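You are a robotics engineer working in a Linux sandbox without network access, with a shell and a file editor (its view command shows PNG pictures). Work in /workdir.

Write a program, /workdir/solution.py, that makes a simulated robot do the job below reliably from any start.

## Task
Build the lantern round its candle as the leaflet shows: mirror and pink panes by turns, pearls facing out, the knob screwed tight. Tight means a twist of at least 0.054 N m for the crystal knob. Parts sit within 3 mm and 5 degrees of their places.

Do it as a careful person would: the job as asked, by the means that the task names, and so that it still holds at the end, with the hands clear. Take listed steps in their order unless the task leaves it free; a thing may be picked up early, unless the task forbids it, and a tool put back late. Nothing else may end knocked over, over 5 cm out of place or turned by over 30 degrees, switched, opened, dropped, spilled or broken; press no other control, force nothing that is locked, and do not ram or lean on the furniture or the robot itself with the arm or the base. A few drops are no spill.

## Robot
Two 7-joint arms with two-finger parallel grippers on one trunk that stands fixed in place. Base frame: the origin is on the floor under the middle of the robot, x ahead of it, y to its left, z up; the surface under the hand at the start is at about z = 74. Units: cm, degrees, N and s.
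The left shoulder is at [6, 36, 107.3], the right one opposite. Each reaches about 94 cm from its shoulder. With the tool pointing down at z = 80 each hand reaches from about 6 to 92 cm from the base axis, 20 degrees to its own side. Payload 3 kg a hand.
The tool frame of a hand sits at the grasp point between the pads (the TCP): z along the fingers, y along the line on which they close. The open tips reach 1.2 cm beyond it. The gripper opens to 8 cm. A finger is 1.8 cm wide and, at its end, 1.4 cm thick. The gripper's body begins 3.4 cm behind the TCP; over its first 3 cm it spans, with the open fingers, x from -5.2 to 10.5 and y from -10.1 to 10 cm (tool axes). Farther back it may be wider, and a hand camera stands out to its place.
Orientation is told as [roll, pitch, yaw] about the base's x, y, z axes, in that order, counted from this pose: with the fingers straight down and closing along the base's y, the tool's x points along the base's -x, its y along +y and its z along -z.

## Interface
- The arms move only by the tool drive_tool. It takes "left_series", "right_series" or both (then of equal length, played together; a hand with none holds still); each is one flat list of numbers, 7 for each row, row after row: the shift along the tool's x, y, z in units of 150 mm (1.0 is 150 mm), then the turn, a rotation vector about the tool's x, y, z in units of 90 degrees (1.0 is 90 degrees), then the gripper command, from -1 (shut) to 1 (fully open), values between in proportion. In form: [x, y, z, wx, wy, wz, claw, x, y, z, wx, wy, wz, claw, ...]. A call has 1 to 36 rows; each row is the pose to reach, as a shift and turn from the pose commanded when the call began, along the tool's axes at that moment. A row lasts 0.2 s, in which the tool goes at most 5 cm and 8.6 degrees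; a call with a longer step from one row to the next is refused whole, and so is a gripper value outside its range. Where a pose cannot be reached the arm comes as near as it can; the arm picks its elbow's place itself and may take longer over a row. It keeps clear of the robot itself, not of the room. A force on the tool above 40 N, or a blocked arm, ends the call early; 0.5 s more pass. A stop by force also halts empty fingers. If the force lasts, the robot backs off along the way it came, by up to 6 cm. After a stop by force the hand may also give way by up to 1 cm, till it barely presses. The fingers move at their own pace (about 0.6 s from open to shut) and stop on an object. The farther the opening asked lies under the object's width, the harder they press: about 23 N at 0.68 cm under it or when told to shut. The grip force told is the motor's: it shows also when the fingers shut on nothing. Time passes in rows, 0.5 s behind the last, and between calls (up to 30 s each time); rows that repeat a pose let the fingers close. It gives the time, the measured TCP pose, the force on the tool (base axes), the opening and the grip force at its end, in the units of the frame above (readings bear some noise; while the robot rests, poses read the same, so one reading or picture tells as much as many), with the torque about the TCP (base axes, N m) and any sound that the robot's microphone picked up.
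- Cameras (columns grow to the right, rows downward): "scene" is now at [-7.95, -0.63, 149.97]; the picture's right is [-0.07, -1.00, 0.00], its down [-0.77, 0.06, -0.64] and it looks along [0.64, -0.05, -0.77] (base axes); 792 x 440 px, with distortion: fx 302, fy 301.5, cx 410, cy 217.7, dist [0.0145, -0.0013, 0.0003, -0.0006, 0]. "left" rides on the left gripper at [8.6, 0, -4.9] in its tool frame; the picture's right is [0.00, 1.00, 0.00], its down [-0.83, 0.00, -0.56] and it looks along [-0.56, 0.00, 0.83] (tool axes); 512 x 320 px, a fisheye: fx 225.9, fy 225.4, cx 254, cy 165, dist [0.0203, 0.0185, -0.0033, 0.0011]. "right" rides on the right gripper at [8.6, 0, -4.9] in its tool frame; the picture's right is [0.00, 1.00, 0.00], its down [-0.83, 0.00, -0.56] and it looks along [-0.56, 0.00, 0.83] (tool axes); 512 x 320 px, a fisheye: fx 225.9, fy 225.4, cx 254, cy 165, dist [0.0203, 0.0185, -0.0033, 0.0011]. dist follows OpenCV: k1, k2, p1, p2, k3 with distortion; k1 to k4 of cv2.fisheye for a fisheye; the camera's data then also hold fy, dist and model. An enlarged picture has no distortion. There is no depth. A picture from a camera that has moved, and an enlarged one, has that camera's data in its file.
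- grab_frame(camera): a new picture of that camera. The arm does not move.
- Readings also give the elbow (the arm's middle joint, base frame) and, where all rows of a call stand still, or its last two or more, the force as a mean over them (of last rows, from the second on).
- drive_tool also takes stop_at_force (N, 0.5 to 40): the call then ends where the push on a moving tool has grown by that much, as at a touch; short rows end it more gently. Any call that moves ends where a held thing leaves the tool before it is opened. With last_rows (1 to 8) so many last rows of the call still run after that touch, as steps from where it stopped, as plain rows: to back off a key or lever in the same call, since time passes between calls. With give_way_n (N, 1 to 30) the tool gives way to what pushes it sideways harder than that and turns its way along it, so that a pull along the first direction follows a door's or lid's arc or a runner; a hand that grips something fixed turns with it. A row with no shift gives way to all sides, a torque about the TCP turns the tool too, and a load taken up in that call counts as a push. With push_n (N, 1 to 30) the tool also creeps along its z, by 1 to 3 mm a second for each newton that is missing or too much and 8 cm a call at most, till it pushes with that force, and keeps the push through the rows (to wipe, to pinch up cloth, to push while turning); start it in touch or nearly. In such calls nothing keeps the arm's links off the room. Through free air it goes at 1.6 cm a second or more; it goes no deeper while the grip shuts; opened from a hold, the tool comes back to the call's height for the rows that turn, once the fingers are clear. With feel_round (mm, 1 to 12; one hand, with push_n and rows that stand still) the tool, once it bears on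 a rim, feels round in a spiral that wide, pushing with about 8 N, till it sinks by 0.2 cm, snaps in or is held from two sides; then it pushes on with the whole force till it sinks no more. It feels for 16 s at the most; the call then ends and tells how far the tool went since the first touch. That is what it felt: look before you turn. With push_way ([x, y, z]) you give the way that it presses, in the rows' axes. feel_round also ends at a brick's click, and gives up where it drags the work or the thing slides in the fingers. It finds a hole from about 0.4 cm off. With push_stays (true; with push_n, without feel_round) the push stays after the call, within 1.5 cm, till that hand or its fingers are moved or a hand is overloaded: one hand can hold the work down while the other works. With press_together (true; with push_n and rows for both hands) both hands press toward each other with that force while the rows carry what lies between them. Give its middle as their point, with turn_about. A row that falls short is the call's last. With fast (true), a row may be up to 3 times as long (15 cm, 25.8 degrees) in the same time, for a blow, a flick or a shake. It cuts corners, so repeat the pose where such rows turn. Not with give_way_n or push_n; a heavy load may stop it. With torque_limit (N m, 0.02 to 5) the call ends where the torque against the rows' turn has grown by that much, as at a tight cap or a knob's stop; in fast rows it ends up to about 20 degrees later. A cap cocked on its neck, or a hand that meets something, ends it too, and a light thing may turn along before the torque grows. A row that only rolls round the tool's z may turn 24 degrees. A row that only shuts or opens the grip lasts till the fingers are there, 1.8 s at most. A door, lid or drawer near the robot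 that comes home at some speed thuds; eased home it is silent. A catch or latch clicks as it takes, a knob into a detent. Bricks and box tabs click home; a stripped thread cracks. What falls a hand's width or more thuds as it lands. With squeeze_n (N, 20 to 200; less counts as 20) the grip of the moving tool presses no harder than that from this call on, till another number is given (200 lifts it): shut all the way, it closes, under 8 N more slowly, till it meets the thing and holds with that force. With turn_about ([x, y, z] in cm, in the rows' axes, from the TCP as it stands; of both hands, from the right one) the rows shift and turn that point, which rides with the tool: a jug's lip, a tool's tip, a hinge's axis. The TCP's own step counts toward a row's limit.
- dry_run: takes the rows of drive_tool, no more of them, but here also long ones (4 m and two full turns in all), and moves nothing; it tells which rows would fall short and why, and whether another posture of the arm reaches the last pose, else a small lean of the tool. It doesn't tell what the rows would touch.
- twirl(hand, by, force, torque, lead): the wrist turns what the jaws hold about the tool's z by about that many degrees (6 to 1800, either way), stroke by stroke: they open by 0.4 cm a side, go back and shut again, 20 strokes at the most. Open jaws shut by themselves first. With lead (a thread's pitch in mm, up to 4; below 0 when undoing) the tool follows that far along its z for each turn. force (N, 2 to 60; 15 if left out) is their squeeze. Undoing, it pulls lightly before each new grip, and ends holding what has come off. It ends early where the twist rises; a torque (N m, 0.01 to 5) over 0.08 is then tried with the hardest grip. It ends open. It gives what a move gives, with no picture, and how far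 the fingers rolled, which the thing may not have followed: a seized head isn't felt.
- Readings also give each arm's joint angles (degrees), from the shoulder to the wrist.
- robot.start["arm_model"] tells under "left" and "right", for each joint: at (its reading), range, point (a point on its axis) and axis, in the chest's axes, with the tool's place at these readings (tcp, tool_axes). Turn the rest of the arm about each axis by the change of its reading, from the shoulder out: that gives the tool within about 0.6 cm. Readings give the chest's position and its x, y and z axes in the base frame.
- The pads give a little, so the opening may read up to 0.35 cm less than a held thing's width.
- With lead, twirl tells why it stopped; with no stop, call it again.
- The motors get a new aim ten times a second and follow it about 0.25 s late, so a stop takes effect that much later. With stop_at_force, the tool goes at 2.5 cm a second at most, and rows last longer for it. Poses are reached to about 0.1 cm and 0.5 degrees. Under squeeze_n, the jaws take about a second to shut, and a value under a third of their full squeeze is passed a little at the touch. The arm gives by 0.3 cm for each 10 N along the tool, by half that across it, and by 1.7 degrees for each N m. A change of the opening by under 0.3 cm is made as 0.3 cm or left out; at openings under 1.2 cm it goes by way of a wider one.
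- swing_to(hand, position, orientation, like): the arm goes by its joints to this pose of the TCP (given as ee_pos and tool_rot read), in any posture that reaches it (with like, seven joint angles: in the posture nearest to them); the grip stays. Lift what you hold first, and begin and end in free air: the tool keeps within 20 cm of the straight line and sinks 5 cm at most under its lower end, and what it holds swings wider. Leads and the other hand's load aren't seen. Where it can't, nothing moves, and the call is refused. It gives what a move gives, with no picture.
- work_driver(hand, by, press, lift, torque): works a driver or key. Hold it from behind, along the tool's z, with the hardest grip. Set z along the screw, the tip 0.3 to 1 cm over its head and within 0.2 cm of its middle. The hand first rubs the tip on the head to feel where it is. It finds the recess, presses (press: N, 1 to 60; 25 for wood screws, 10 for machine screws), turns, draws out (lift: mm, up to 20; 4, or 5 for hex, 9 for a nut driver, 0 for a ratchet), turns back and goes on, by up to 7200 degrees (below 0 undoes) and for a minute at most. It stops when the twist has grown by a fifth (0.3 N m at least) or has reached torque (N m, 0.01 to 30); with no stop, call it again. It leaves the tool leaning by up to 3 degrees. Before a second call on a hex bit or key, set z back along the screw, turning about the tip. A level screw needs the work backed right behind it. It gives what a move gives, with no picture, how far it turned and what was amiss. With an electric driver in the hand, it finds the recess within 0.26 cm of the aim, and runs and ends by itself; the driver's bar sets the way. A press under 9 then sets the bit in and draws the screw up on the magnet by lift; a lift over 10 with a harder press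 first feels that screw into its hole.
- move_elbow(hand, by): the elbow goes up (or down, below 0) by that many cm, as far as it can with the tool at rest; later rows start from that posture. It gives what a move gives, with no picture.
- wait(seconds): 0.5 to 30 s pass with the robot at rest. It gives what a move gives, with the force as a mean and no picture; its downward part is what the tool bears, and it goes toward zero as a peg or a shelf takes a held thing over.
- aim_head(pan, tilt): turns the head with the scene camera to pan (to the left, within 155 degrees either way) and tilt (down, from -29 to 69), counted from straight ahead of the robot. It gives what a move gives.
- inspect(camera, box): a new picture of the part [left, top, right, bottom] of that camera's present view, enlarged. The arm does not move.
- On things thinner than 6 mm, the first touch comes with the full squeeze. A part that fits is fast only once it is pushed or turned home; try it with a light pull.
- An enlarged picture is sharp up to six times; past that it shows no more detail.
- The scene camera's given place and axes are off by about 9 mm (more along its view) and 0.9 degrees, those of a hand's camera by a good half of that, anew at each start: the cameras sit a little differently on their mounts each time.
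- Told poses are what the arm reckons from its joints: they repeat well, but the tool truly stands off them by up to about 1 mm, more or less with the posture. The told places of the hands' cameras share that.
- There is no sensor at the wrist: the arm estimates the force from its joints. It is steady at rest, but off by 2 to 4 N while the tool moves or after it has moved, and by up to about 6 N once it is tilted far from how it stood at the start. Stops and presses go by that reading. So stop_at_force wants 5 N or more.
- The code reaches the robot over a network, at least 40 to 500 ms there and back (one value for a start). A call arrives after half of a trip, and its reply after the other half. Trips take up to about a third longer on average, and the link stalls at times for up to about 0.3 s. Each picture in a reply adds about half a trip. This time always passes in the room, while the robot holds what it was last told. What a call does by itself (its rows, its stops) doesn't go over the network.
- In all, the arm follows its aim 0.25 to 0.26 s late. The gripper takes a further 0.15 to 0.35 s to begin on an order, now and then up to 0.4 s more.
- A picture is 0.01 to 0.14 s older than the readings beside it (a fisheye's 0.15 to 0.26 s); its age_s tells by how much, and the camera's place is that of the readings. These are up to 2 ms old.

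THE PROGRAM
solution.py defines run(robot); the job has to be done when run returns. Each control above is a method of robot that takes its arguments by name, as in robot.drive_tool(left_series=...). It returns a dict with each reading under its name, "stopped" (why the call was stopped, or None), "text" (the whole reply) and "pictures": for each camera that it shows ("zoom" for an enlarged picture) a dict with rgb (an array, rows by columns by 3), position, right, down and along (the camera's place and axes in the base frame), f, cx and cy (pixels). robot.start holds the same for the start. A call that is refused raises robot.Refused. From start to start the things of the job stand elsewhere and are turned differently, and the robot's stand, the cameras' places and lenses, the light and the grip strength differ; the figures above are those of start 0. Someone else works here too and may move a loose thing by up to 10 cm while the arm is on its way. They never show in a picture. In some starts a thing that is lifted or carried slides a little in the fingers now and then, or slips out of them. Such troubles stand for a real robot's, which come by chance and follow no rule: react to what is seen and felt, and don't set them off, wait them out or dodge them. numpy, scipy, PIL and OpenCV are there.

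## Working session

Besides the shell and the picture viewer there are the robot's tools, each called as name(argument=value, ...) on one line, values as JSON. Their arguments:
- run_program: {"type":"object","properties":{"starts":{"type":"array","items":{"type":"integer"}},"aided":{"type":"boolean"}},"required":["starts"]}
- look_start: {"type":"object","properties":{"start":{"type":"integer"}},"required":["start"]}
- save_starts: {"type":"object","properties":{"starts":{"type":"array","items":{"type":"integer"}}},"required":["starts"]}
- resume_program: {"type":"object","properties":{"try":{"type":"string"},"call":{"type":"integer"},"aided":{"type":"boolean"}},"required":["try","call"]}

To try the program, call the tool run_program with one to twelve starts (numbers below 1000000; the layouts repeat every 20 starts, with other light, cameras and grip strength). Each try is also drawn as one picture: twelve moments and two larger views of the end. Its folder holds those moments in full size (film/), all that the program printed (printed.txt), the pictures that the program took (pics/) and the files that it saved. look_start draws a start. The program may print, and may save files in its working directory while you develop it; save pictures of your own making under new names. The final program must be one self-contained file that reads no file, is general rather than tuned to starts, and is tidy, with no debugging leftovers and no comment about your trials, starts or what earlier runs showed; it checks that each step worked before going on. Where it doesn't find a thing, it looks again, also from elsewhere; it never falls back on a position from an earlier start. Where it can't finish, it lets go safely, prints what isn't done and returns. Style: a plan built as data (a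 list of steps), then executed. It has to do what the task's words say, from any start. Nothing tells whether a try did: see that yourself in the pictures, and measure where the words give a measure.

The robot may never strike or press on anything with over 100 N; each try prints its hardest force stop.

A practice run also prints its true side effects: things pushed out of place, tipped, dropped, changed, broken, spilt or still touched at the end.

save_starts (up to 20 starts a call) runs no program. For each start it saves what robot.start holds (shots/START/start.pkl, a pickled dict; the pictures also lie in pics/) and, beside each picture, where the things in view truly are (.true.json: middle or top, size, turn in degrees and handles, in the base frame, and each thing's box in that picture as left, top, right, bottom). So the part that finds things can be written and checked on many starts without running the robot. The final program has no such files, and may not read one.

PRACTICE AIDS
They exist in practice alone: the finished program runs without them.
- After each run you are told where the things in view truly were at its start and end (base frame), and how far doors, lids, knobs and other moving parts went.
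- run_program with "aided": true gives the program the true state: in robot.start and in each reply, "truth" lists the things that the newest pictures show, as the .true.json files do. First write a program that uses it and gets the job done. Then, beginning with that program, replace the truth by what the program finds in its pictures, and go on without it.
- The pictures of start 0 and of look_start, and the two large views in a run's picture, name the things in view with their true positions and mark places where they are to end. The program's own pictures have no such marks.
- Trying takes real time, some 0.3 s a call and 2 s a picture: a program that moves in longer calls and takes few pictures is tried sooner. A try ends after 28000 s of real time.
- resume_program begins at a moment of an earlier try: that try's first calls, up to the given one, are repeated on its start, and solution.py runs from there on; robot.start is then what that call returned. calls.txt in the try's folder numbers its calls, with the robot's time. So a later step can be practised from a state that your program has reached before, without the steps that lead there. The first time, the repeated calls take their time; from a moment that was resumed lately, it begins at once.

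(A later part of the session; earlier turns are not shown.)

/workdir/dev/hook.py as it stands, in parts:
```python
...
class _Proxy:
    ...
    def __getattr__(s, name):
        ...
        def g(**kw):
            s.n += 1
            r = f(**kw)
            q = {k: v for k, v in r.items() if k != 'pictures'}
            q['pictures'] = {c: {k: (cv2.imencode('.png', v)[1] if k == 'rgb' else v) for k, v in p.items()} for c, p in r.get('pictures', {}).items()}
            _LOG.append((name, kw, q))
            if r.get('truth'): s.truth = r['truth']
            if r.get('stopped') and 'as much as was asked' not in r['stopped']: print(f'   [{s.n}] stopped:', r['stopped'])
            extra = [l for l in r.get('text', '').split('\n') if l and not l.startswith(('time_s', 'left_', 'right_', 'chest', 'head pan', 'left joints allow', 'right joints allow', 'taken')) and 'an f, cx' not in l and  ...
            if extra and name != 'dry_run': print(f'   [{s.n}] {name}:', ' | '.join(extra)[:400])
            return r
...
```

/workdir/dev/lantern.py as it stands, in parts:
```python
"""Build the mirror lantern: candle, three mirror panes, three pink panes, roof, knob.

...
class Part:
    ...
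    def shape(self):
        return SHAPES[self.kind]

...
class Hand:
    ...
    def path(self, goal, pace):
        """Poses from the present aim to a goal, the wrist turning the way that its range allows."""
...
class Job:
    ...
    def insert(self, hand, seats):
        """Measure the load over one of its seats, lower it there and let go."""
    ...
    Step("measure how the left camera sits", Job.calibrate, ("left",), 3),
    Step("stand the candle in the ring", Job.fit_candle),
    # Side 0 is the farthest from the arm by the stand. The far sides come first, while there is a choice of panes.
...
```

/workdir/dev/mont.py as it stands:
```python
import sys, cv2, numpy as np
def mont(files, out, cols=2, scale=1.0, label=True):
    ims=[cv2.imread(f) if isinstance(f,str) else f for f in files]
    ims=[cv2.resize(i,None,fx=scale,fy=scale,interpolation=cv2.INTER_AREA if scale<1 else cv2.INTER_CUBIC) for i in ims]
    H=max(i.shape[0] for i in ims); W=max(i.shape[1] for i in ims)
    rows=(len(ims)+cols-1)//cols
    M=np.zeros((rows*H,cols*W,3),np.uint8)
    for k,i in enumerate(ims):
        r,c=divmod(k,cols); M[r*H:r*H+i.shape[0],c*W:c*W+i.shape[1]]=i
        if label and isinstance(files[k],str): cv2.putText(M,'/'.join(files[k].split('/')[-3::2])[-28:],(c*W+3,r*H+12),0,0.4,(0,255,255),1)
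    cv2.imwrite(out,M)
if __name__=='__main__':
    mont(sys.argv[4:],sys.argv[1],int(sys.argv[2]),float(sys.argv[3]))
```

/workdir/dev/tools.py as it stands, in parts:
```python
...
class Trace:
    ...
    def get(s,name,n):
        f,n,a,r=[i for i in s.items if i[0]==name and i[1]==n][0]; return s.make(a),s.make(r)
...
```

```bash
cd /workdir; for k in 84 85 86 87; do echo == $k; sed -n '/Done: measure how the left/,$p' runs/019_start$k/out.txt | grep -v 'read_slot\|File\|^    \|Traceback' | sed 's/ err / e /g; s/fallen /f./g; s/mirror pane/mir/g; s/pink pane/pink/g; s/stand the candle in the ring/C/; s/ [0-9.]*s: / /' | cut -c1-170; done
```

```text
== 84
Done: measure how the left camera sits
   [61] scan candle 0.68@44,-24 0.56@44,-24 0.14@40,-21
   [67] identify candle 0.99/224 e -0.19 0.04 0.17 yaw 0.0 tilt 0.0/0
   [71] home_in candle 0.15/110 e -0.85 7.57 0.17 yaw 0.0 tilt 0.0/0
  C: the candle is no longer where it was
   [80] scan candle 0.67@47,-31 0.57@47,-31 0.17@50,-34
   [86] identify candle 1.00/224 e -0.16 0.05 0.18 yaw 0.0 tilt 0.0/0
   [90] home_in candle 0.91/111 e -0.16 0.05 0.18 yaw 0.0 tilt 0.0/0
   [92] feel right x1 short 0.02 (enough 0.30) at [ 46.56 -31.04  81.18] t 158.0
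   [94] stopped: stopped in row 2 (right hand): the held thing left the tool; the commanded pose is now the measured one
  C: the right hand did not get to [ 47. -31.  84.]: stopped in row 2 (right hand): the held thing left the tool; the commanded pose is now the measured one
  the candle is not held as it should be
   [103] scan candle 0.70@47,-31 0.56@47,-31 0.17@42,-33
   [109] identify candle 1.00/224 e -0.17 0.10 0.20 yaw 0.0 tilt 0.0/0
   [113] home_in candle 0.92/111 e -0.16 0.08 0.20 yaw 0.0 tilt 0.0/0
   [115] feel right x1 short 0.06 (enough 0.30) at [ 46.4  -31.06  81.22] t 197.2
   [119] drive_tool: heard: thud
DROP cross 3 9 from [48.15 -5.99 98.07] [([41.6, -23.2, 77.3], -158.0, 90)]
  C: let fall for practice
  the candle is not held as it should be
FAILED C
Done: C
   [132] scan stand 0.48@49,21 0.41@48,21 0.36@49,21
   [138] identify stand 0.86/440 e -0.04 0.07 0.03 yaw -0.5 tilt 0.0/0
   [147] home_in stand 0.83/660 e -0.03 0.07 0.02 yaw -0.5 tilt 0.0/0
   [153] home_in stand 0.99/169 e -0.04 0.07 0.02 yaw -0.5 tilt 0.0/0
   [155] feel left x1 short 0.04 (enough 0.30) at [53.06 26.97 83.6 ] t 271.9
   [159] feel left x2 short 2.47 (enough 0.30) at [53.18 27.01 86.09] t 277.7
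  slide a mir into side 1: the mir slid in the fingers and is back in its slot
   [170] scan stand 0.46@48,22 0.45@49,22 0.45@49,22
   [176] identify stand 0.83/440 e -0.03 0.08 0.02 yaw -0.5 tilt 0.0/0
   [186] home_in stand 0.80/660 e -0.03 0.08 -0.00 yaw -0.5 tilt 0.0/0
   [191] home_in stand 0.99/170 e -0.04 0.07 -0.00 yaw -0.5 tilt 0.0/0
   [193] feel left x1 short 0.05 (enough 0.30) at [53.08 27.01 83.59] t 342.2
   [197] drive_tool: heard: thud
DROP cross 13 24 from [53.27  8.95 98.07] [([53.8, 9.5, 77.4], 178.0, 54)]
  slide a mir into side 1: let fall for practice
  the mir is not held as it should be
   [207] scan f.mir 0.43@54,10 0.36@54,9 0.21@54,13
   [213] identify f.mir 0.90/201 e -0.00 0.04 -0.16 yaw -0.2 tilt 54.6/54
   [219] scan f.mir 0.40@53,10 0.37@53,10 0.24@67,22
   [225] identify f.mir 0.90/202 e 0.01 0.02 -0.11 yaw -0.4 tilt 54.4/54
   [230] feel left x1 short 0.03 (enough 0.90) at [53.75  8.47 78.56] t 428.6
  slide a mir into side 1: swing_to was refused: it found no way there; nothing moved
FAILED slide a mir into side 1
   [239] feel left x1 short 0.36 (enough 0.50) at [53.81  8.44 78.57] t 448.0
SystemError: stop here

== 85
Done: measure how the left camera sits
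   [61] scan candle 0.64@52,-21 0.48@53,-21 0.15@64,-23
   [69] identify candle 0.99/224 e -0.05 0.08 0.25 yaw 0.0 tilt 0.0/0
   [73] home_in candle 0.85/111 e -0.03 0.08 0.25 yaw 0.0 tilt 0.0/0
   [75] feel right x1 short 0.06 (enough 0.30) at [ 52.63 -21.13  81.25] t 112.6
   [78] drive_tool: heard: thud
DROP rise 2 4 from [ 52.59 -21.08  98.08] [([52.7, -21.2, 79.3], -117.0, 0)]
  C: let fall for practice
  the candle is not held as it should be
   [88] scan candle 0.64@53,-21 0.52@53,-21 0.17@48,-30
   [94] identify candle 1.00/226 e -0.10 0.10 0.19 yaw 0.0 tilt 0.0/0
   [98] home_in candle 0.92/111 e -0.09 0.12 0.19 yaw 0.0 tilt 0.0/0
   [100] feel right x1 short 0.01 (enough 0.30) at [ 52.61 -21.07  81.19] t 150.9
   [112] fit_pair frame 0.85/971 e -0.14 0.09 0.10 yaw 0.4 tilt 0.0/0 | candle 0.95/207 e -0.12 0.09 0.18 yaw 0.0 tilt 0.5/0
   [114] feel right x1 short 0.53 (enough 0.60) at [58.93 -2.61 81.41] t 173.3
   [124] fit_pair frame 0.88/991 e -0.13 0.10 0.07 yaw 0.4 tilt 0.0/0 | candle 0.94/325 e -0.08 0.11 0.17 yaw 0.0 tilt 0.3/0
Done: C
   [132] scan stand 0.44@57,22 0.38@57,22 0.26@62,25
   [138] identify stand 0.83/440 e 0.10 0.09 0.02 yaw -0.0 tilt 0.0/0
   [147] home_in stand 0.81/660 e 0.09 0.09 0.03 yaw -0.0 tilt 0.0/0
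   [151] home_in stand 0.99/145 e 0.07 0.09 0.03 yaw -0.1 tilt 0.0/0
   [153] feel left x1 short 0.07 (enough 0.30) at [60.58 28.59 83.62] t 232.9
DROP rise 0 3 from [60.55 28.52 98.1 ] [([57.6, 27.1, 80.6], -63.0, 36)]
  slide a mir into side 1: let fall for practice
  the mir is not held as it should be
   [166] scan f.mir 0.46@57,27 0.39@57,27 0.26@56,31
   [172] identify f.mir 0.89/177 e -0.11 -0.04 0.69 yaw -180.0 tilt 36.4/36
   [178] scan f.mir 0.45@57,27 0.41@57,27 0.18@58,23
   [184] identify f.mir 0.89/182 e -0.13 -0.02 0.70 yaw 180.0 tilt 36.4/36
   [188] feel left x1 short 0.06 (enough 0.90) at [55.54 26.09 84.85] t 299.1
  slide a mir into side 1: swing_to was refused: it found no way there; nothing moved
  slide a mir into side 1: swing_to was refused: it found no way there; nothing moved
FAILED slide a mir into side 1
   [200] feel left x1 short 0.29 (enough 0.50) at [55.52 26.05 84.86] t 316.4
SystemError: stop here

== 86
Done: measure how the left camera sits
   [62] scan candle 0.64@53,-12 0.55@53,-12 0.16@53,-17
   [68] identify candle 1.00/226 e 0.09 0.05 0.11 yaw 0.0 tilt 0.0/0
   [73] home_in candle 0.92/110 e 0.10 0.10 0.11 yaw 0.0 tilt 0.0/0
   [75] feel right x1 short 0.04 (enough 0.30) at [ 52.76 -12.02  81.11] t 133.4
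DROP cross 5 7 from [67.62  7.59 98.18] [([68.1, 10.2, 80.4], -30.0, 3)]
  C: let fall for practice
  the candle is not held as it should be
   [89] scan candle 0.12@70,-6 0.11@70,-6 0.09@66,-5
   [95] identify candle 0.28/221 e 2.50 -15.47 -0.92 yaw 0.0 tilt 0.0/3
   [102] identify candle 0.26/204 e -1.46 -14.13 -0.59 yaw 0.0 tilt 0.0/3
   [102] scan f.candle 0.20@73,-6 0.20@73,-6 0.16@62,-5
   [108] identify f.candle 0.32/241 e 6.57 -16.25 -4.06 yaw 0.0 tilt 86.6/3
   [114] identify f.candle 0.33/228 e -3.40 -15.11 -3.99 yaw 0.0 tilt 90.3/3
   [119] scan candle 0.18@27,-47 0.18@28,-48 0.17@28,-49
   [119] scan f.candle 0.23@33,-45 0.23@33,-45 0.23@28,-50
   [120] scan candle 0.19@59,-12 0.19@58,-11 0.16@58,-7
   [120] scan f.candle 0.31@61,-13 0.30@60,-13 0.28@51,-12
   [121] scan candle 0.21@54,38 0.20@34,25 0.19@34,26
   [121] scan f.candle 0.30@63,28 0.29@51,28 0.29@62,28
   [127] scan candle 0.23@60,36 0.23@63,38 0.23@50,38
   [133] identify candle 0.43/224 e -8.47 26.04 -1.15 yaw 0.0 tilt 0.0/3
   [139] identify candle 0.32/225 e -5.42 28.10 -1.11 yaw 0.0 tilt 0.0/3
   [139] scan f.candle 0.24@55,29 0.24@52,41 0.22@60,30
   [145] identify f.candle 0.44/234 e -12.51 18.67 -4.09 yaw 0.0 tilt 90.0/3
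   [151] identify f.candle 0.47/236 e -15.63 29.95 -3.75 yaw 0.0 tilt 85.1/3
   [159] scan candle 0.21@63,-15 0.18@63,-15 0.17@63,-13
   [166] identify candle 0.31/225 e -4.74 -23.64 -0.63 yaw 0.0 tilt 0.0/3
   [172] identify candle 0.21/224 e -8.69 -20.27 -2.37 yaw 0.0 tilt 0.0/3
   [172] scan f.candle 0.23@67,-16 0.22@68,-16 0.20@66,-10
   [178] identify f.candle 0.45/240 e -1.85 -24.75 -4.44 yaw 0.0 tilt 89.4/3
   [184] identify f.candle 0.41/240 e -1.71 -24.86 -3.44 yaw 0.0 tilt 90.6/3
  C: the candle is nowhere to be seen
   [191] scan candle 0.13@69,-5 0.12@69,-5 0.10@65,-1
   [198] identify candle 0.23/216 e -0.48 -14.68 -2.23 yaw 0.0 tilt 0.0/3
   [205] identify candle 0.10/105 e -2.32 -9.13 -2.17 yaw 0.0 tilt 0.0/3
   [205] scan f.candle 0.16@62,-4 0.15@61,-4 0.15@62,-4
   [211] identify f.candle 0.36/239 e -7.24 -13.78 -3.10 yaw 0.0 tilt 88.6/3
   [217] identify f.candle 0.28/243 e 4.86 -17.66 -2.24 yaw 0.0 tilt 91.7/3
   [222] scan candle 0.18@33,-27 0.18@33,-26 0.17@30,-48
   [222] scan f.candle 0.22@37,-47 0.22@32,-27 0.22@36,-47
   [223] scan candle 0.19@59,-12 0.19@58,-11 0.17@58,-7
   [223] scan f.candle 0.31@61,-13 0.30@60,-13 0.28@52,-13
   [224] scan candle 0.21@54,38 0.20@34,25 0.19@34,26
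   [224] scan f.candle 0.30@63,28 0.29@51,28 0.29@62,28
   [232] scan candle 0.21@54,39 0.20@61,39 0.19@54,39
   [238] identify candle 0.44/224 e -14.55 29.27 -1.99 yaw 0.0 tilt 0.0/3
   [244] identify candle 0.42/224 e -8.70 29.07 -2.20 yaw 0.0 tilt 0.0/3
   [244] scan f.candle 0.25@52,41 0.24@55,29 0.24@65,33
   [250] identify f.candle 0.47/240 e -15.41 29.95 -3.54 yaw 0.0 tilt 89.3/3
   [256] identify f.candle 0.39/255 e -14.63 18.53 -4.41 yaw 0.0 tilt 94.4/3
   [263] scan candle 0.14@64,-10 0.13@66,-10 0.13@64,-17
   [269] identify candle 0.31/224 e -2.77 -20.24 -1.11 yaw 0.0 tilt 0.0/3
   [275] identify candle 0.23/224 e -1.90 -19.87 -2.29 yaw 0.0 tilt 0.0/3
   [275] scan f.candle 0.21@71,-15 0.21@66,-10 0.19@66,-16
   [282] identify f.candle 0.38/221 e 1.45 -26.65 -3.83 yaw 0.0 tilt 90.6/3
   [288] identify f.candle 0.32/221 e -1.76 -19.81 -3.08 yaw 0.0 tilt 90.1/3
  C: the candle is nowhere to be seen
FAILED C
Done: C
   [296] scan stand 0.43@57,34 0.38@57,34 0.25@57,32
   [302] identify stand 0.84/440 e -0.07 0.04 0.01 yaw 0.0 tilt 0.0/0
   [311] home_in stand 0.80/660 e -0.08 0.05 0.04 yaw -0.0 tilt 0.0/0
   [316] home_in stand 0.97/173 e -0.04 0.04 0.04 yaw 0.1 tilt 0.0/0
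   [318] feel left x1 short 0.08 (enough 0.30) at [63.25 38.35 83.62] t 611.4
DROP rise 0 3 from [63.3  38.35 98.11] []
  slide a mir into side 1: let fall for practice
  the mir is not held as it should be
   [331] scan f.mir 0.23@63,37 0.21@63,38 0.18@76,33
   [337] identify f.mir 0.31/171 e 0.21 -0.02 0.79 yaw -136.7 tilt 17.9/0
   [344] identify f.mir 0.21/276 e 14.82 -6.30 0.14 yaw -121.9 tilt 40.3/0
   [350] scan stand 0.41@57,34 0.41@57,35 0.37@57,35
   [356] identify stand 0.80/440 e -0.09 0.06 0.04 yaw 0.1 tilt 0.0/0
   [366] home_in stand 0.82/660 e -0.11 0.05 0.03 yaw 0.1 tilt 0.0/0
   [371] home_in stand 0.95/175 e -0.08 0.07 0.03 yaw 0.1 tilt 0.0/0
   [373] feel left x1 short 0.05 (enough 0.30) at [63.32 38.34 83.55] t 722.9
   [384] fit_pair frame 0.85/1187 e -0.09 -0.06 0.06 yaw -0.3 tilt 0.0/0 | mir 0.95/334 e -0.04 -0.05 0.11 yaw -0.6 tilt 0.1/0
   [386] feel left x1 short 0.43 (enough 0.60) at [72.29  8.84 84.16] t 751.5
   [395] fit_pair frame 0.86/1151 e -0.06 -0.07 0.05 yaw -0.2 tilt 0.0/0 | mir 0.91/232 e -0.04 -0.04 0.05 yaw -0.3 tilt 0.0/0
Done: slide a mir into side 1
   [400] home_in stand 0.98/179 e -0.11 0.02 0.03 yaw 0.0 tilt 0.0/0
   [402] feel left x1 short 0.08 (enough 0.30) at [63.16 30.39 83.55] t 774.6
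DROP cross 11 17 from [70.05  7.3  98.12] [([66.4, 5.9, 80.1], -37.0, 153)]
  slide a pink into side 0: let fall for practice
  the pink is not held as it should be
   [418] scan f.pink 0.30@82,14 0.29@83,16 0.20@63,-5
   [425] identify f.pink 0.45/268 e 17.79 10.87 1.44 yaw -118.9 tilt 14.2/153
   [433] identify f.pink 0.31/268 e -5.92 -12.64 2.09 yaw 34.1 tilt 18.1/153
   [440] scan stand 0.48@57,34 0.47@57,35 0.43@57,34
   [447] identify stand 0.90/440 e 0.00 0.04 0.00 yaw -0.0 tilt 0.0/0
   [456] home_in stand 0.86/660 e -0.02 0.05 0.03 yaw 0.0 tilt 0.0/0
   [463] scan f.pink 0.30@82,14 0.29@83,16 0.20@63,-5
   [469] identify f.pink 0.44/268 e 17.77 10.81 1.50 yaw -119.2 tilt 14.1/153
   [475] identify f.pink 0.29/264 e -5.27 -12.63 2.12 yaw 38.6 tilt 19.4/153
   [480] scan f.pink 0.43@37,-52 0.40@38,-62 0.32@37,-37
   [481] scan f.pink 0.33@61,-15 0.28@60,-10 0.28@60,-9
   [482] scan f.pink 0.36@32,16 0.36@37,40 0.35@28,47
   [488] scan f.pink 0.22@37,-52 0.21@26,-46 0.20@33,-46
   [494] identify f.pink 0.47/242 e -29.15 -56.57 -6.24 yaw 36.9 tilt 89.9/153
   [501] identify f.pink 0.32/268 e -41.39 -50.44 0.37 yaw 66.9 tilt 39.5/153
   [505] stopped: stopped in row 10 (right hand): the force on the tool passed its limit at 59 N (the readings are from after the stop); the commanded pose is now the mea
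   [505] drive_tool: stops so far: 1, the hardest at 59 N
  slide a pink into side 0: the right hand did not get to [ 31. -63. 106.]: stopped in row 10 (right hand): the force on the tool passed its limit at 59 N (the readings a
   [506] drive_tool: stops so far: 1, the hardest at 59 N
   [507] wait: stops so far: 1, the hardest at 59 N
   [508] wait: stops so far: 1, the hardest at 59 N
   [510] drive_tool: stops so far: 1, the hardest at 59 N
   [511] wait: stops so far: 1, the hardest at 59 N
   [512] scan f.pink 0.28@83,16 0.25@83,14 0.17@62,20
   [513] drive_tool: stops so far: 1, the hardest at 59 N
   [514] wait: stops so far: 1, the hardest at 59 N
   [515] wait: stops so far: 1, the hardest at 59 N
   [517] drive_tool: stops so far: 1, the hardest at 59 N
   [518] wait: stops so far: 1, the hardest at 59 N
   [519] wait: stops so far: 1, the hardest at 59 N
   [520] identify f.pink 0.39/268 e 18.14 10.23 1.07 yaw -115.4 tilt 18.6/153
   [521] drive_tool: stops so far: 1, the hardest at 59 N
   [522] wait: stops so far: 1, the hardest at 59 N
   [524] drive_tool: stops so far: 1, the hardest at 59 N
   [525] wait: stops so far: 1, the hardest at 59 N
   [526] wait: stops so far: 1, the hardest at 59 N
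   [527] identify f.pink 0.35/134 e 5.76 -8.53 0.76 yaw -122.4 tilt 37.0/0
   [528] drive_tool: stops so far: 1, the hardest at 59 N
   [529] drive_tool: stops so far: 1, the hardest at 59 N
   [530] wait: stops so far: 1, the hardest at 59 N
   [532] drive_tool: stops so far: 1, the hardest at 59 N
   [533] wait: stops so far: 1, the hardest at 59 N
   [534] scan stand 0.45@57,34 0.44@57,35 0.42@57,34
   [535] drive_tool: stops so far: 1, the hardest at 59 N
   [536] wait: stops so far: 1, the hardest at 59 N
   [538] drive_tool: stops so far: 1, the hardest at 59 N
   [539] wait: stops so far: 1, the hardest at 59 N
   [540] identify stand 0.89/440 e 0.01 0.04 -0.00 yaw -0.0 tilt 0.0/0
   [541] drive_tool: stops so far: 1, the hardest at 59 N
   [542] wait: stops so far: 1, the hardest at 59 N
   [544] drive_tool: stops so far: 1, the hardest at 59 N
   [545] wait: stops so far: 1, the hardest at 59 N
   [547] drive_tool: stops so far: 1, the hardest at 59 N
   [548] wait: stops so far: 1, the hardest at 59 N
   [549] wait: stops so far: 1, the hardest at 59 N
   [550] home_in stand 0.88/660 e -0.04 0.04 0.03 yaw 0.0 tilt 0.0/0
   [551] drive_tool: stops so far: 1, the hardest at 59 N
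   [552] drive_tool: stops so far: 1, the hardest at 59 N
   [553] drive_tool: stops so far: 1, the hardest at 59 N
   [554] wait: stops so far: 1, the hardest at 59 N
   [556] drive_tool: stops so far: 1, the hardest at 59 N
   [557] wait: stops so far: 1, the hardest at 59 N
   [558] scan f.pink 0.28@83,16 0.24@83,15 0.17@63,20
   [559] drive_tool: stops so far: 1, the hardest at 59 N
   [560] wait: stops so far: 1, the hardest at 59 N
   [562] drive_tool: stops so far: 1, the hardest at 59 N
   [563] wait: stops so far: 1, the hardest at 59 N
   [564] identify f.pink 0.57/134 e 18.15 10.15 1.40 yaw -115.4 tilt 18.7/153
   [565] drive_tool: stops so far: 1, the hardest at 59 N
   [566] wait: stops so far: 1, the hardest at 59 N
   [567] wait: stops so far: 1, the hardest at 59 N
   [569] drive_tool: stops so far: 1, the hardest at 59 N
   [570] wait: stops so far: 1, the hardest at 59 N
   [571] identify f.pink 0.36/245 e 7.54 -8.15 1.73 yaw -68.6 tilt 21.5/0
   [572] drive_tool: stops so far: 1, the hardest at 59 N
   [573] drive_tool: stops so far: 1, the hardest at 59 N
   [574] aim_head: stops so far: 1, the hardest at 59 N
   [576] scan f.pink 0.41@37,-49 0.31@37,-41 0.28@57,-25
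   [577] scan f.pink 0.32@61,-15 0.28@60,-10 0.28@48,-11
   [578] scan f.pink 0.36@37,36 0.36@32,16 0.36@46,32
   [579] drive_tool: stops so far: 1, the hardest at 59 N
   [580] wait: stops so far: 1, the hardest at 59 N
   [581] wait: stops so far: 1, the hardest at 59 N
   [583] stopped: stopped in row 5 (right hand): the arm was blocked (forearm on something outside); the commanded pose is now the measured one
   [583] drive_tool: the right forearm leant on something, up to 45 N | hardest press of base, trunk or arm so far: 45 N | stops so far: 2, the hardest at 59 N
  slide a pink into side 0: the right hand did not get to [ 33. -55. 106.]: stopped in row 5 (right hand): the arm was blocked (forearm on something outside); the command
FAILED slide a pink into side 0
   [584] drive_tool: hardest press of base, trunk or arm so far: 45 N | stops so far: 2, the hardest at 59 N
   [585] stopped: stopped in row 2 (right hand): the arm was blocked; the commanded pose is now the measured one
   [585] drive_tool: the right forearm leant on something, up to 58 N | hardest press of base, trunk or arm so far: 45 N | stops so far: 3, the hardest at 59 N
  the right hand did not get to [ 42. -50. 108.]: stopped in row 2 (right hand): the arm was blocked; the commanded pose is now the measured one
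SystemError: stop here

== 87
Done: measure how the left camera sits
   [62] scan candle 0.55@36,-18 0.43@36,-18 0.12@35,-14
   [68] identify candle 1.00/224 e -0.16 0.01 0.21 yaw 0.0 tilt 0.0/0
   [72] home_in candle 0.25/112 e -5.33 0.00 0.21 yaw 0.0 tilt 0.0/0
  C: the candle is no longer where it was
   [81] scan candle 0.50@42,-18 0.40@42,-18 0.13@38,-16
   [87] identify candle 1.00/224 e -0.10 0.03 0.15 yaw 0.0 tilt 0.0/0
   [91] home_in candle 0.90/111 e -0.10 0.03 0.15 yaw 0.0 tilt 0.0/0
   [93] feel right x1 short 0.05 (enough 0.30) at [ 42.21 -17.63  81.18] t 130.7
DROP rise 0 4 from [ 42.2  -17.72  98.09] [([42.3, -17.6, 79.3], -86.0, 0)]
  C: let fall for practice
  the candle is not held as it should be
   [106] scan candle 0.52@42,-18 0.44@42,-17 0.12@41,-14
   [112] identify candle 1.00/224 e -0.11 0.01 0.13 yaw 0.0 tilt 0.0/0
   [116] home_in candle 0.90/111 e -0.10 0.03 0.13 yaw 0.0 tilt 0.0/0
   [118] feel right x1 short 0.03 (enough 0.30) at [ 42.21 -17.6   81.12] t 165.9
   [130] fit_pair frame 0.75/1069 e -0.04 -0.03 0.12 yaw -0.1 tilt 0.0/0 | candle 0.93/215 e -0.06 0.06 0.19 yaw 0.0 tilt 0.4/0
   [132] feel right x1 short 0.49 (enough 0.60) at [51.36  1.26 81.32] t 188.6
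   [141] fit_pair frame 0.77/1072 e -0.05 -0.02 0.11 yaw -0.1 tilt 0.0/0 | candle 0.80/314 e -0.14 0.02 0.21 yaw 0.0 tilt 1.5/0
Done: C
   [150] scan stand 0.35@42,27 0.33@42,27 0.22@41,25
   [156] identify stand 0.81/440 e -0.11 0.03 0.11 yaw -0.3 tilt 0.0/0
   [165] home_in stand 0.78/660 e -0.10 0.04 0.02 yaw -0.2 tilt 0.0/0
   [170] home_in stand 0.94/173 e -0.12 0.01 0.02 yaw -0.4 tilt 0.0/0
   [172] feel left x1 short 0.07 (enough 0.30) at [48.54 28.34 83.54] t 248.7
DROP rise 0 3 from [48.52 28.38 98.07] [([47.6, 26.4, 79.3], -105.0, 57)]
  slide a mir into side 1: let fall for practice
  the mir is not held as it should be
   [186] scan f.mir 0.24@47,30 0.24@50,26 0.19@49,24
   [192] identify f.mir 0.30/245 e -0.30 3.58 1.32 yaw -128.5 tilt 37.9/57
   [198] identify f.mir 0.31/267 e 2.01 -0.28 1.47 yaw -109.5 tilt 41.2/57
   [204] scan stand 0.36@41,27 0.36@42,27 0.34@41,26
   [210] identify stand 0.79/440 e -0.09 0.07 0.15 yaw -0.2 tilt 0.0/0
   [219] home_in stand 0.65/660 e -0.10 0.04 0.05 yaw -0.2 tilt 0.0/0
   [226] scan f.mir 0.24@47,30 0.24@50,26 0.19@49,24
   [233] identify f.mir 0.31/248 e 3.98 -0.08 1.96 yaw -122.8 tilt 41.8/0
   [239] identify f.mir 0.31/267 e 2.16 0.11 1.17 yaw -109.2 tilt 42.8/57
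   [244] scan f.mir 0.38@24,-49 0.28@45,-21 0.28@50,-21
   [245] scan f.mir 0.51@66,14 0.41@44,-19 0.40@67,4
   [246] scan f.mir 0.43@64,31 0.42@64,32 0.41@66,15
   [253] scan f.mir 0.27@74,1 0.26@68,12 0.26@71,16
   [260] identify f.mir 0.28/276 e 26.30 -23.90 2.38 yaw 4.3 tilt 40.4/57
   [266] identify f.mir 0.56/275 e 23.25 -11.98 -1.61 yaw 119.9 tilt 46.7/57
   [272] scan f.mir 0.27@69,35 0.27@67,34 0.26@72,40
   [278] identify f.mir 0.38/276 e 22.25 8.39 2.91 yaw 17.8 tilt 20.7/57
   [285] identify f.mir 0.51/272 e 21.47 8.43 1.09 yaw -94.8 tilt 34.1/57
  slide a mir into side 1: the mir is nowhere to be seen
   [293] scan f.mir 0.23@48,30 0.21@46,25 0.19@46,24
   [299] identify f.mir 0.35/246 e -0.51 3.88 1.61 yaw -123.5 tilt 44.0/57
   [305] identify f.mir 0.30/235 e -1.50 0.90 2.35 yaw 158.8 tilt 35.8/57
   [311] scan stand 0.37@41,27 0.35@42,27 0.35@41,26
   [317] identify stand 0.79/440 e -0.11 0.03 0.12 yaw -0.2 tilt 0.0/0
   [326] home_in stand 0.74/660 e -0.10 0.09 0.06 yaw -0.2 tilt 0.0/0
   [333] scan f.mir 0.23@48,30 0.21@46,25 0.18@46,24
   [339] identify f.mir 0.35/236 e -0.65 1.56 1.61 yaw 156.0 tilt 36.4/57
   [345] identify f.mir 0.32/237 e -1.62 0.85 2.60 yaw 158.5 tilt 36.2/57
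   [350] scan f.mir 0.37@24,-49 0.28@45,-21 0.28@50,-21
   [351] scan f.mir 0.51@66,14 0.41@66,14 0.40@44,-18
   [352] scan f.mir 0.44@64,31 0.43@45,43 0.43@64,32
   [359] scan f.mir 0.30@73,2 0.27@73,12 0.25@71,17
   [367] identify f.mir 0.32/276 e 26.16 -23.78 2.26 yaw 4.6 tilt 38.1/57
   [374] identify f.mir 0.46/276 e 25.82 -13.58 1.99 yaw 17.1 tilt 32.6/57
   [382] scan f.mir 0.28@72,40 0.26@71,36 0.25@71,33
   [388] identify f.mir 0.40/276 e 23.42 12.69 1.41 yaw 16.7 tilt 28.2/57
   [395] identify f.mir 0.43/276 e 23.05 9.30 -4.20 yaw 106.6 tilt 87.9/57
  slide a mir into side 1: the mir is nowhere to be seen
FAILED slide a mir into side 1
SystemError: stop here
```

```bash
cd /workdir; sed -i "s/and 'mean' not in l and/and 'mean' not in l and 'so far' not in l and/" dev/hook.py; cat > dev/brief.sh <<'EOF'
#!/bin/bash
# dev/brief.sh RUN_DIR_GLOB : troubles, drops and good identifications only
for d in /workdir/runs/$1*; do echo "== ${d##*/}"; sed -n '/Done: measure how the left/,$p' $d/out.txt | grep -E -v 'read_slot|File|^    |Traceback|scan|so far|identify [a-z ]* 0\.[0-4]|(home_in|identify) stand|Done: meas|fit_pair frame 0.[6-9].*\| [a-z ]* (0.[6-9]|1.0)|short 0.0|heard|left the tool; the c|not held as it' | sed 's/ err / e /g; s/fallen /f./g; s/mirror pane/mir/g; s/pink pane/pink/g; s/stand the candle in the ring/C/; s/slide a //; s/ [0-9.]*s: / /' | cut -c1-${2:-150}; done
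EOF
chmod +x dev/brief.sh; dev/brief.sh 019_start88; dev/brief.sh 019_start89; python3 - <<'EOF'
import sys; sys.path.insert(0,'/workdir/dev')
from tools import *
for r in ('019_start84','019_start85','019_start89'):
    T=Trace(r)
    for n,(name,kw,q) in enumerate(T.log):
        if name=='swing_to': print(r,n,kw,q['left_joint angles'],q['right_joint angles'])
T=Trace('019_start86')
for n in (503,504,505,582,583): q=T.log[n-1][2]; print(n,q['right_ee_pos'],q['right_tool_rot'],q['right_elbow'],q['right_joint angles'],q['right_contact_force'])
EOF
ls runs/019_start86/film | head -20
```

```text
== 019_start88
   [67] identify candle 1.00/225 e -0.05 -0.08 0.12 yaw 0.0 tilt 0.0/0
   [71] home_in candle 0.90/111 e -0.05 -0.12 0.12 yaw 0.0 tilt 0.0/0
DROP cross 1 6 from [ 57.   -11.52  98.03] [([11.3, -63.1, 2.3], -97.0, 90)]
  C: let fall for practice
   [94] identify candle 0.12/224 e 52.29 41.65 77.48 yaw 0.0 tilt 0.0/90
   [100] identify candle 0.16/226 e 46.01 41.14 77.47 yaw 0.0 tilt 0.0/90
   [106] identify f.candle 0.31/221 e 40.92 67.83 73.52 yaw 0.0 tilt 90.9/90
   [112] identify f.candle 0.31/222 e 40.88 67.84 73.50 yaw 0.0 tilt 90.3/90
   [134] identify candle 0.50/224 e 69.02 91.42 75.89 yaw 0.0 tilt 0.0/90
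   [141] identify candle 0.31/226 e 69.81 83.86 76.11 yaw 0.0 tilt 0.0/90
   [148] identify f.candle 0.48/243 e 68.24 91.10 74.24 yaw 0.0 tilt 89.9/90
   [154] identify f.candle 0.58/243 e 68.78 88.66 74.13 yaw 0.0 tilt 88.8/90
   [167] identify candle 0.41/225 e 48.54 78.14 76.50 yaw 0.0 tilt 0.0/90
   [173] identify candle 0.25/225 e 41.39 72.34 75.81 yaw 0.0 tilt 0.0/90
   [179] identify f.candle 0.47/239 e 49.39 71.16 73.78 yaw 0.0 tilt 90.4/90
   [186] identify f.candle 0.50/240 e 43.60 71.95 73.72 yaw 0.0 tilt 89.4/90
  C: the candle is nowhere to be seen
   [200] identify candle 0.29/224 e 47.85 43.91 76.34 yaw 0.0 tilt 0.0/90
   [206] identify candle 0.25/225 e 48.90 69.36 77.22 yaw 0.0 tilt 0.0/90
   [212] identify f.candle 0.39/220 e 47.84 46.08 74.30 yaw 0.0 tilt 94.0/90
   [219] identify f.candle 0.27/233 e 40.20 68.04 73.31 yaw 0.0 tilt 89.1/90
   [239] identify candle 0.46/226 e 70.51 90.96 76.90 yaw 0.0 tilt 0.0/90
   [247] identify candle 0.29/225 e 73.83 78.41 75.61 yaw 0.0 tilt 0.0/90
   [255] identify f.candle 0.55/240 e 68.29 92.49 73.40 yaw 0.0 tilt 91.9/90
   [262] identify f.candle 0.45/258 e 72.08 83.57 73.66 yaw 0.0 tilt 91.2/90
   [275] identify candle 0.33/225 e 54.86 80.41 75.91 yaw 0.0 tilt 0.0/90
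   [281] identify candle 0.22/224 e 49.19 73.77 75.94 yaw 0.0 tilt 0.0/90
   [287] identify f.candle 0.44/254 e 49.94 70.96 73.50 yaw 0.0 tilt 92.2/90
   [293] identify f.candle 0.47/258 e 40.97 72.20 73.54 yaw 0.0 tilt 91.0/90
  C: the candle is nowhere to be seen
FAILED C
Done: C
   [307] identify stand 0.79/440 e -0.02 -0.04 -0.07 yaw -0.2 tilt 0.0/0
   [317] home_in stand 0.85/660 e -0.02 -0.04 -0.05 yaw -0.1 tilt 0.0/0
   [322] home_in stand 0.91/172 e -0.04 -0.00 -0.05 yaw -0.1 tilt 0.0/0
DROP rise 0 3 from [63.58 15.33 98.07] []
  mir into side 1: let fall for practice
   [343] identify f.mir 0.44/212 e -0.23 0.04 1.25 yaw -154.2 tilt 12.9/2
   [349] identify f.mir 0.25/276 e 15.58 -7.88 -4.91 yaw 117.7 tilt 75.6/2
   [361] identify stand 0.82/440 e 0.02 -0.04 -0.05 yaw -0.1 tilt 0.0/0
   [370] home_in stand 0.78/660 e 0.00 -0.05 -0.04 yaw -0.1 tilt 0.0/0
   [384] identify f.mir 0.26/276 e 15.73 -8.07 -5.16 yaw 116.6 tilt 76.6/2
   [390] identify f.mir 0.44/262 e 13.21 8.78 1.33 yaw -141.4 tilt 11.7/2
   [410] identify f.mir 0.32/276 e 4.10 -54.63 1.73 yaw 178.2 tilt 40.1/2
   [416] identify f.mir 0.31/276 e 4.46 -53.51 1.85 yaw -174.0 tilt 39.1/2
   [429] identify f.mir 0.33/276 e 4.38 -53.71 1.36 yaw -175.7 tilt 41.1/2
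   [435] identify f.mir 0.29/276 e -8.65 -54.67 -4.29 yaw -169.4 tilt 71.9/2
  mir into side 1: the mir is nowhere to be seen
   [448] identify f.mir 0.43/264 e 14.99 10.13 1.88 yaw 25.6 tilt 24.2/2
   [454] identify f.mir 0.30/276 e 12.03 9.96 -5.37 yaw 110.2 tilt 90.0/2
   [467] identify stand 0.83/440 e -0.01 -0.04 -0.02 yaw -0.1 tilt 0.0/0
   [476] home_in stand 0.81/660 e -0.01 -0.04 -0.01 yaw -0.1 tilt 0.0/0
   [491] identify f.mir 0.42/273 e 14.57 10.06 2.14 yaw 22.0 tilt 11.8/2
   [498] identify f.mir 0.27/249 e 14.99 -4.30 -5.09 yaw -76.5 tilt 77.0/2
   [517] identify f.mir 0.28/276 e 4.52 -43.60 -3.94 yaw -79.0 tilt 77.8/2
   [523] identify f.mir 0.19/276 e 2.42 -40.86 -4.81 yaw -167.6 tilt 72.9/2
   [536] identify f.mir 0.38/222 e -8.92 -54.68 -5.53 yaw -169.7 tilt 92.9/2
   [543] identify f.mir 0.25/276 e 4.52 -42.82 -4.37 yaw -79.5 tilt 71.1/2
  mir into side 1: the mir is nowhere to be seen
FAILED mir into side 1
SystemError: stop here

== 019_start89
   [67] identify candle 1.00/225 e 0.07 -0.00 0.21 yaw 0.0 tilt 0.0/0
   [71] home_in candle 0.97/111 e 0.10 -0.04 0.21 yaw 0.0 tilt 0.0/0
DROP rise 2 4 from [ 51.47 -26.82  98.11] [([51.6, -26.9, 79.3], 152.0, 0)]
  C: let fall for practice
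   [93] identify candle 1.00/225 e 0.11 -0.01 0.22 yaw 0.0 tilt 0.0/0
   [97] home_in candle 0.99/111 e 0.13 -0.04 0.22 yaw 0.0 tilt 0.0/0
   [111] fit_pair frame 0.87/1065 e 0.22 -0.05 0.10 yaw -0.1 tilt 0.0/0 | candle 0.95/225 e 0.19 -0.08 0.16 yaw 0.0 tilt 0.4/0
   [113] feel right x1 short 0.53 (enough 0.60) at [58.1   1.76 81.43] t 211.4
   [122] fit_pair frame 0.89/1060 e 0.19 -0.05 0.08 yaw -0.1 tilt 0.0/0 | candle 0.86/315 e 0.14 0.07 0.18 yaw 0.0 tilt 0.2/0
Done: C
   [136] identify stand 0.81/440 e 0.02 -0.05 0.02 yaw -0.3 tilt 0.0/0
   [146] home_in stand 0.81/660 e 0.00 -0.06 0.02 yaw -0.3 tilt 0.0/0
   [150] home_in stand 0.97/154 e -0.03 -0.06 0.02 yaw -0.4 tilt 0.0/0
DROP cross 8 17 from [61.4  12.53 98.1 ] [([52.1, 9.7, 76.3], -59.0, 90)]
  mir into side 1: let fall for practice
   [173] identify f.mir 0.33/261 e -0.72 1.32 1.28 yaw 179.0 tilt 86.9/90
   [179] identify f.mir 0.47/179 e 1.16 -2.03 1.31 yaw 179.8 tilt 89.5/90
   [191] identify stand 0.90/440 e 0.02 -0.05 0.07 yaw -0.3 tilt 0.0/0
   [200] home_in stand 0.83/660 e -0.01 -0.05 0.02 yaw -0.3 tilt 0.0/0
   [213] identify f.mir 0.33/263 e -0.57 1.35 1.07 yaw 178.8 tilt 86.5/90
   [219] identify f.mir 0.47/179 e 1.21 -2.00 1.32 yaw 179.8 tilt 89.4/90
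   [238] identify f.mir 0.44/98 e -0.42 -7.27 -5.14 yaw -99.8 tilt 72.8/0
   [244] identify f.mir 0.46/242 e -2.85 -0.53 6.02 yaw 75.4 tilt 17.0/90
   [256] identify f.mir 0.32/276 e -6.59 -37.88 -0.38 yaw 77.6 tilt 79.7/90
   [262] identify f.mir 0.37/276 e -5.75 -42.75 -0.40 yaw 73.4 tilt 84.4/90
  mir into side 1: the mir is nowhere to be seen
   [274] identify f.mir 0.40/274 e -1.99 0.38 1.18 yaw 20.9 tilt 47.7/90
   [280] identify f.mir 0.59/190 e 1.02 -1.69 1.47 yaw 179.6 tilt 89.4/90
   [292] identify stand 0.89/440 e 0.01 -0.07 0.03 yaw -0.3 tilt 0.0/0
   [301] home_in stand 0.87/660 e -0.02 -0.04 0.04 yaw -0.3 tilt 0.0/0
   [313] identify f.mir 0.35/276 e -1.89 0.45 1.28 yaw 20.8 tilt 49.7/90
   [319] identify f.mir 0.45/276 e 0.69 2.02 1.10 yaw 160.3 tilt 45.0/90
   [338] identify f.mir 0.28/276 e -6.57 -35.46 -1.94 yaw 67.9 tilt 90.0/90
   [344] identify f.mir 0.29/276 e -6.10 -42.17 -0.73 yaw -112.1 tilt 90.0/90
   [356] identify f.mir 0.40/276 e -1.84 0.67 1.70 yaw 19.2 tilt 53.1/90
   [362] identify f.mir 0.44/276 e -0.71 0.95 0.64 yaw 172.8 tilt 75.0/90
  mir into side 1: the mir is nowhere to be seen
FAILED mir into side 1
SystemError: stop here

503 [36.7, -55.44, 105.85] [-0.3, -0.2, -78.0] [2.31, -24.1, 137.5] [-57.4, -35.1, 23.6, 151.5, 14.8, 62.1, 33.3] [0.3, 0.9, 1.8]
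00_0s.png
01_44s.png
02_80s.png
03_133s.png
04_216s.png
05_304s.png
06_464s.png
07_609s.png
08_752s.png
09_931s.png
10_1047s.png
11_1195s.pngTraceback (most recent call last):
  File "<stdin>", line 8, in <module>
KeyError: 'right_ee_pos'
```

```bash
cd /workdir; python3 - <<'EOF'
import sys; sys.path.insert(0,'/workdir/dev')
from tools import *
T=Trace('019_start86')
for n in (505,506,583,584): q=T.log[n-1][2]; print(n,q['right_ee_pos'],q['right_tool_rot'],q['right_elbow'],q['right_joint angles'],q['right_contact_force'])
print([ (n+1,T.log[n][0]) for n in range(471,481)])
ims=[cv2.imread('/workdir/runs/019_start86/film/10_1047s.png'),cv2.imread('/workdir/runs/019_start86/film/11_1195s.png')]
print(ims[0].shape)
ims=[cv2.resize(i,None,fx=512/i.shape[1],fy=512/i.shape[1]) for i in ims]
ims.append(cv2.resize(cv2.imread(glob.glob('/workdir/shots/6/pics/*scene*.png')[0]),None,fx=.65,fy=.65))
for r,n in (('019_start87',192),('019_start88',370),('019_start89',173)):
    T=Trace(r); a,res=T.get('identify' if n!=370 else 'home_in',n)
    for v in a[0][:2]: ims.append(cv2.resize(v.rgb[...,::-1],None,fx=.8,fy=.8))
mont(ims,'/workdir/m.png',3,1.0)
EOF
```

```text
505 [32.44, -60.1, 105.59] [-1.3, -0.9, -17.6] [-0.48, -27.1, 138.0] [-48.9, -34.3, 6.6, 154.0, 3.4, 58.8, -27.5] [-2.0, 4.3, 1.6]
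506 [63.04, 5.1, 106.2] [0.7, 0.3, 23.4] [29.41, -29.0, 129.09] [2.3, 37.2, 46.7, 78.1, -26.2, 76.0, 25.9] [0.1, 0.6, 0.9]
583 [31.74, -48.21, 105.79] [0.0, 0.0, -7.0] [-14.5, -58.4, 119.3] [-144.1, 77.8, 131.4, 158.4, -47.2, 92.4, 26.8] [-0.1, 1.2, 0.3]
584 [31.73, -48.22, 105.78] [0.0, 0.0, -7.0] [-14.5, -58.4, 119.3] [-144.1, 77.8, 131.4, 158.4, -47.2, 92.4, 26.9] [-0.3, 1.4, 0.2]
[(472, 'inspect'), (473, 'drive_tool'), (474, 'wait'), (475, 'inspect'), (476, 'drive_tool'), (477, 'drive_tool'), (478, 'aim_head'), (479, 'grab_frame'), (480, 'inspect'), (481, 'inspect')]
(400, 640, 3)
```

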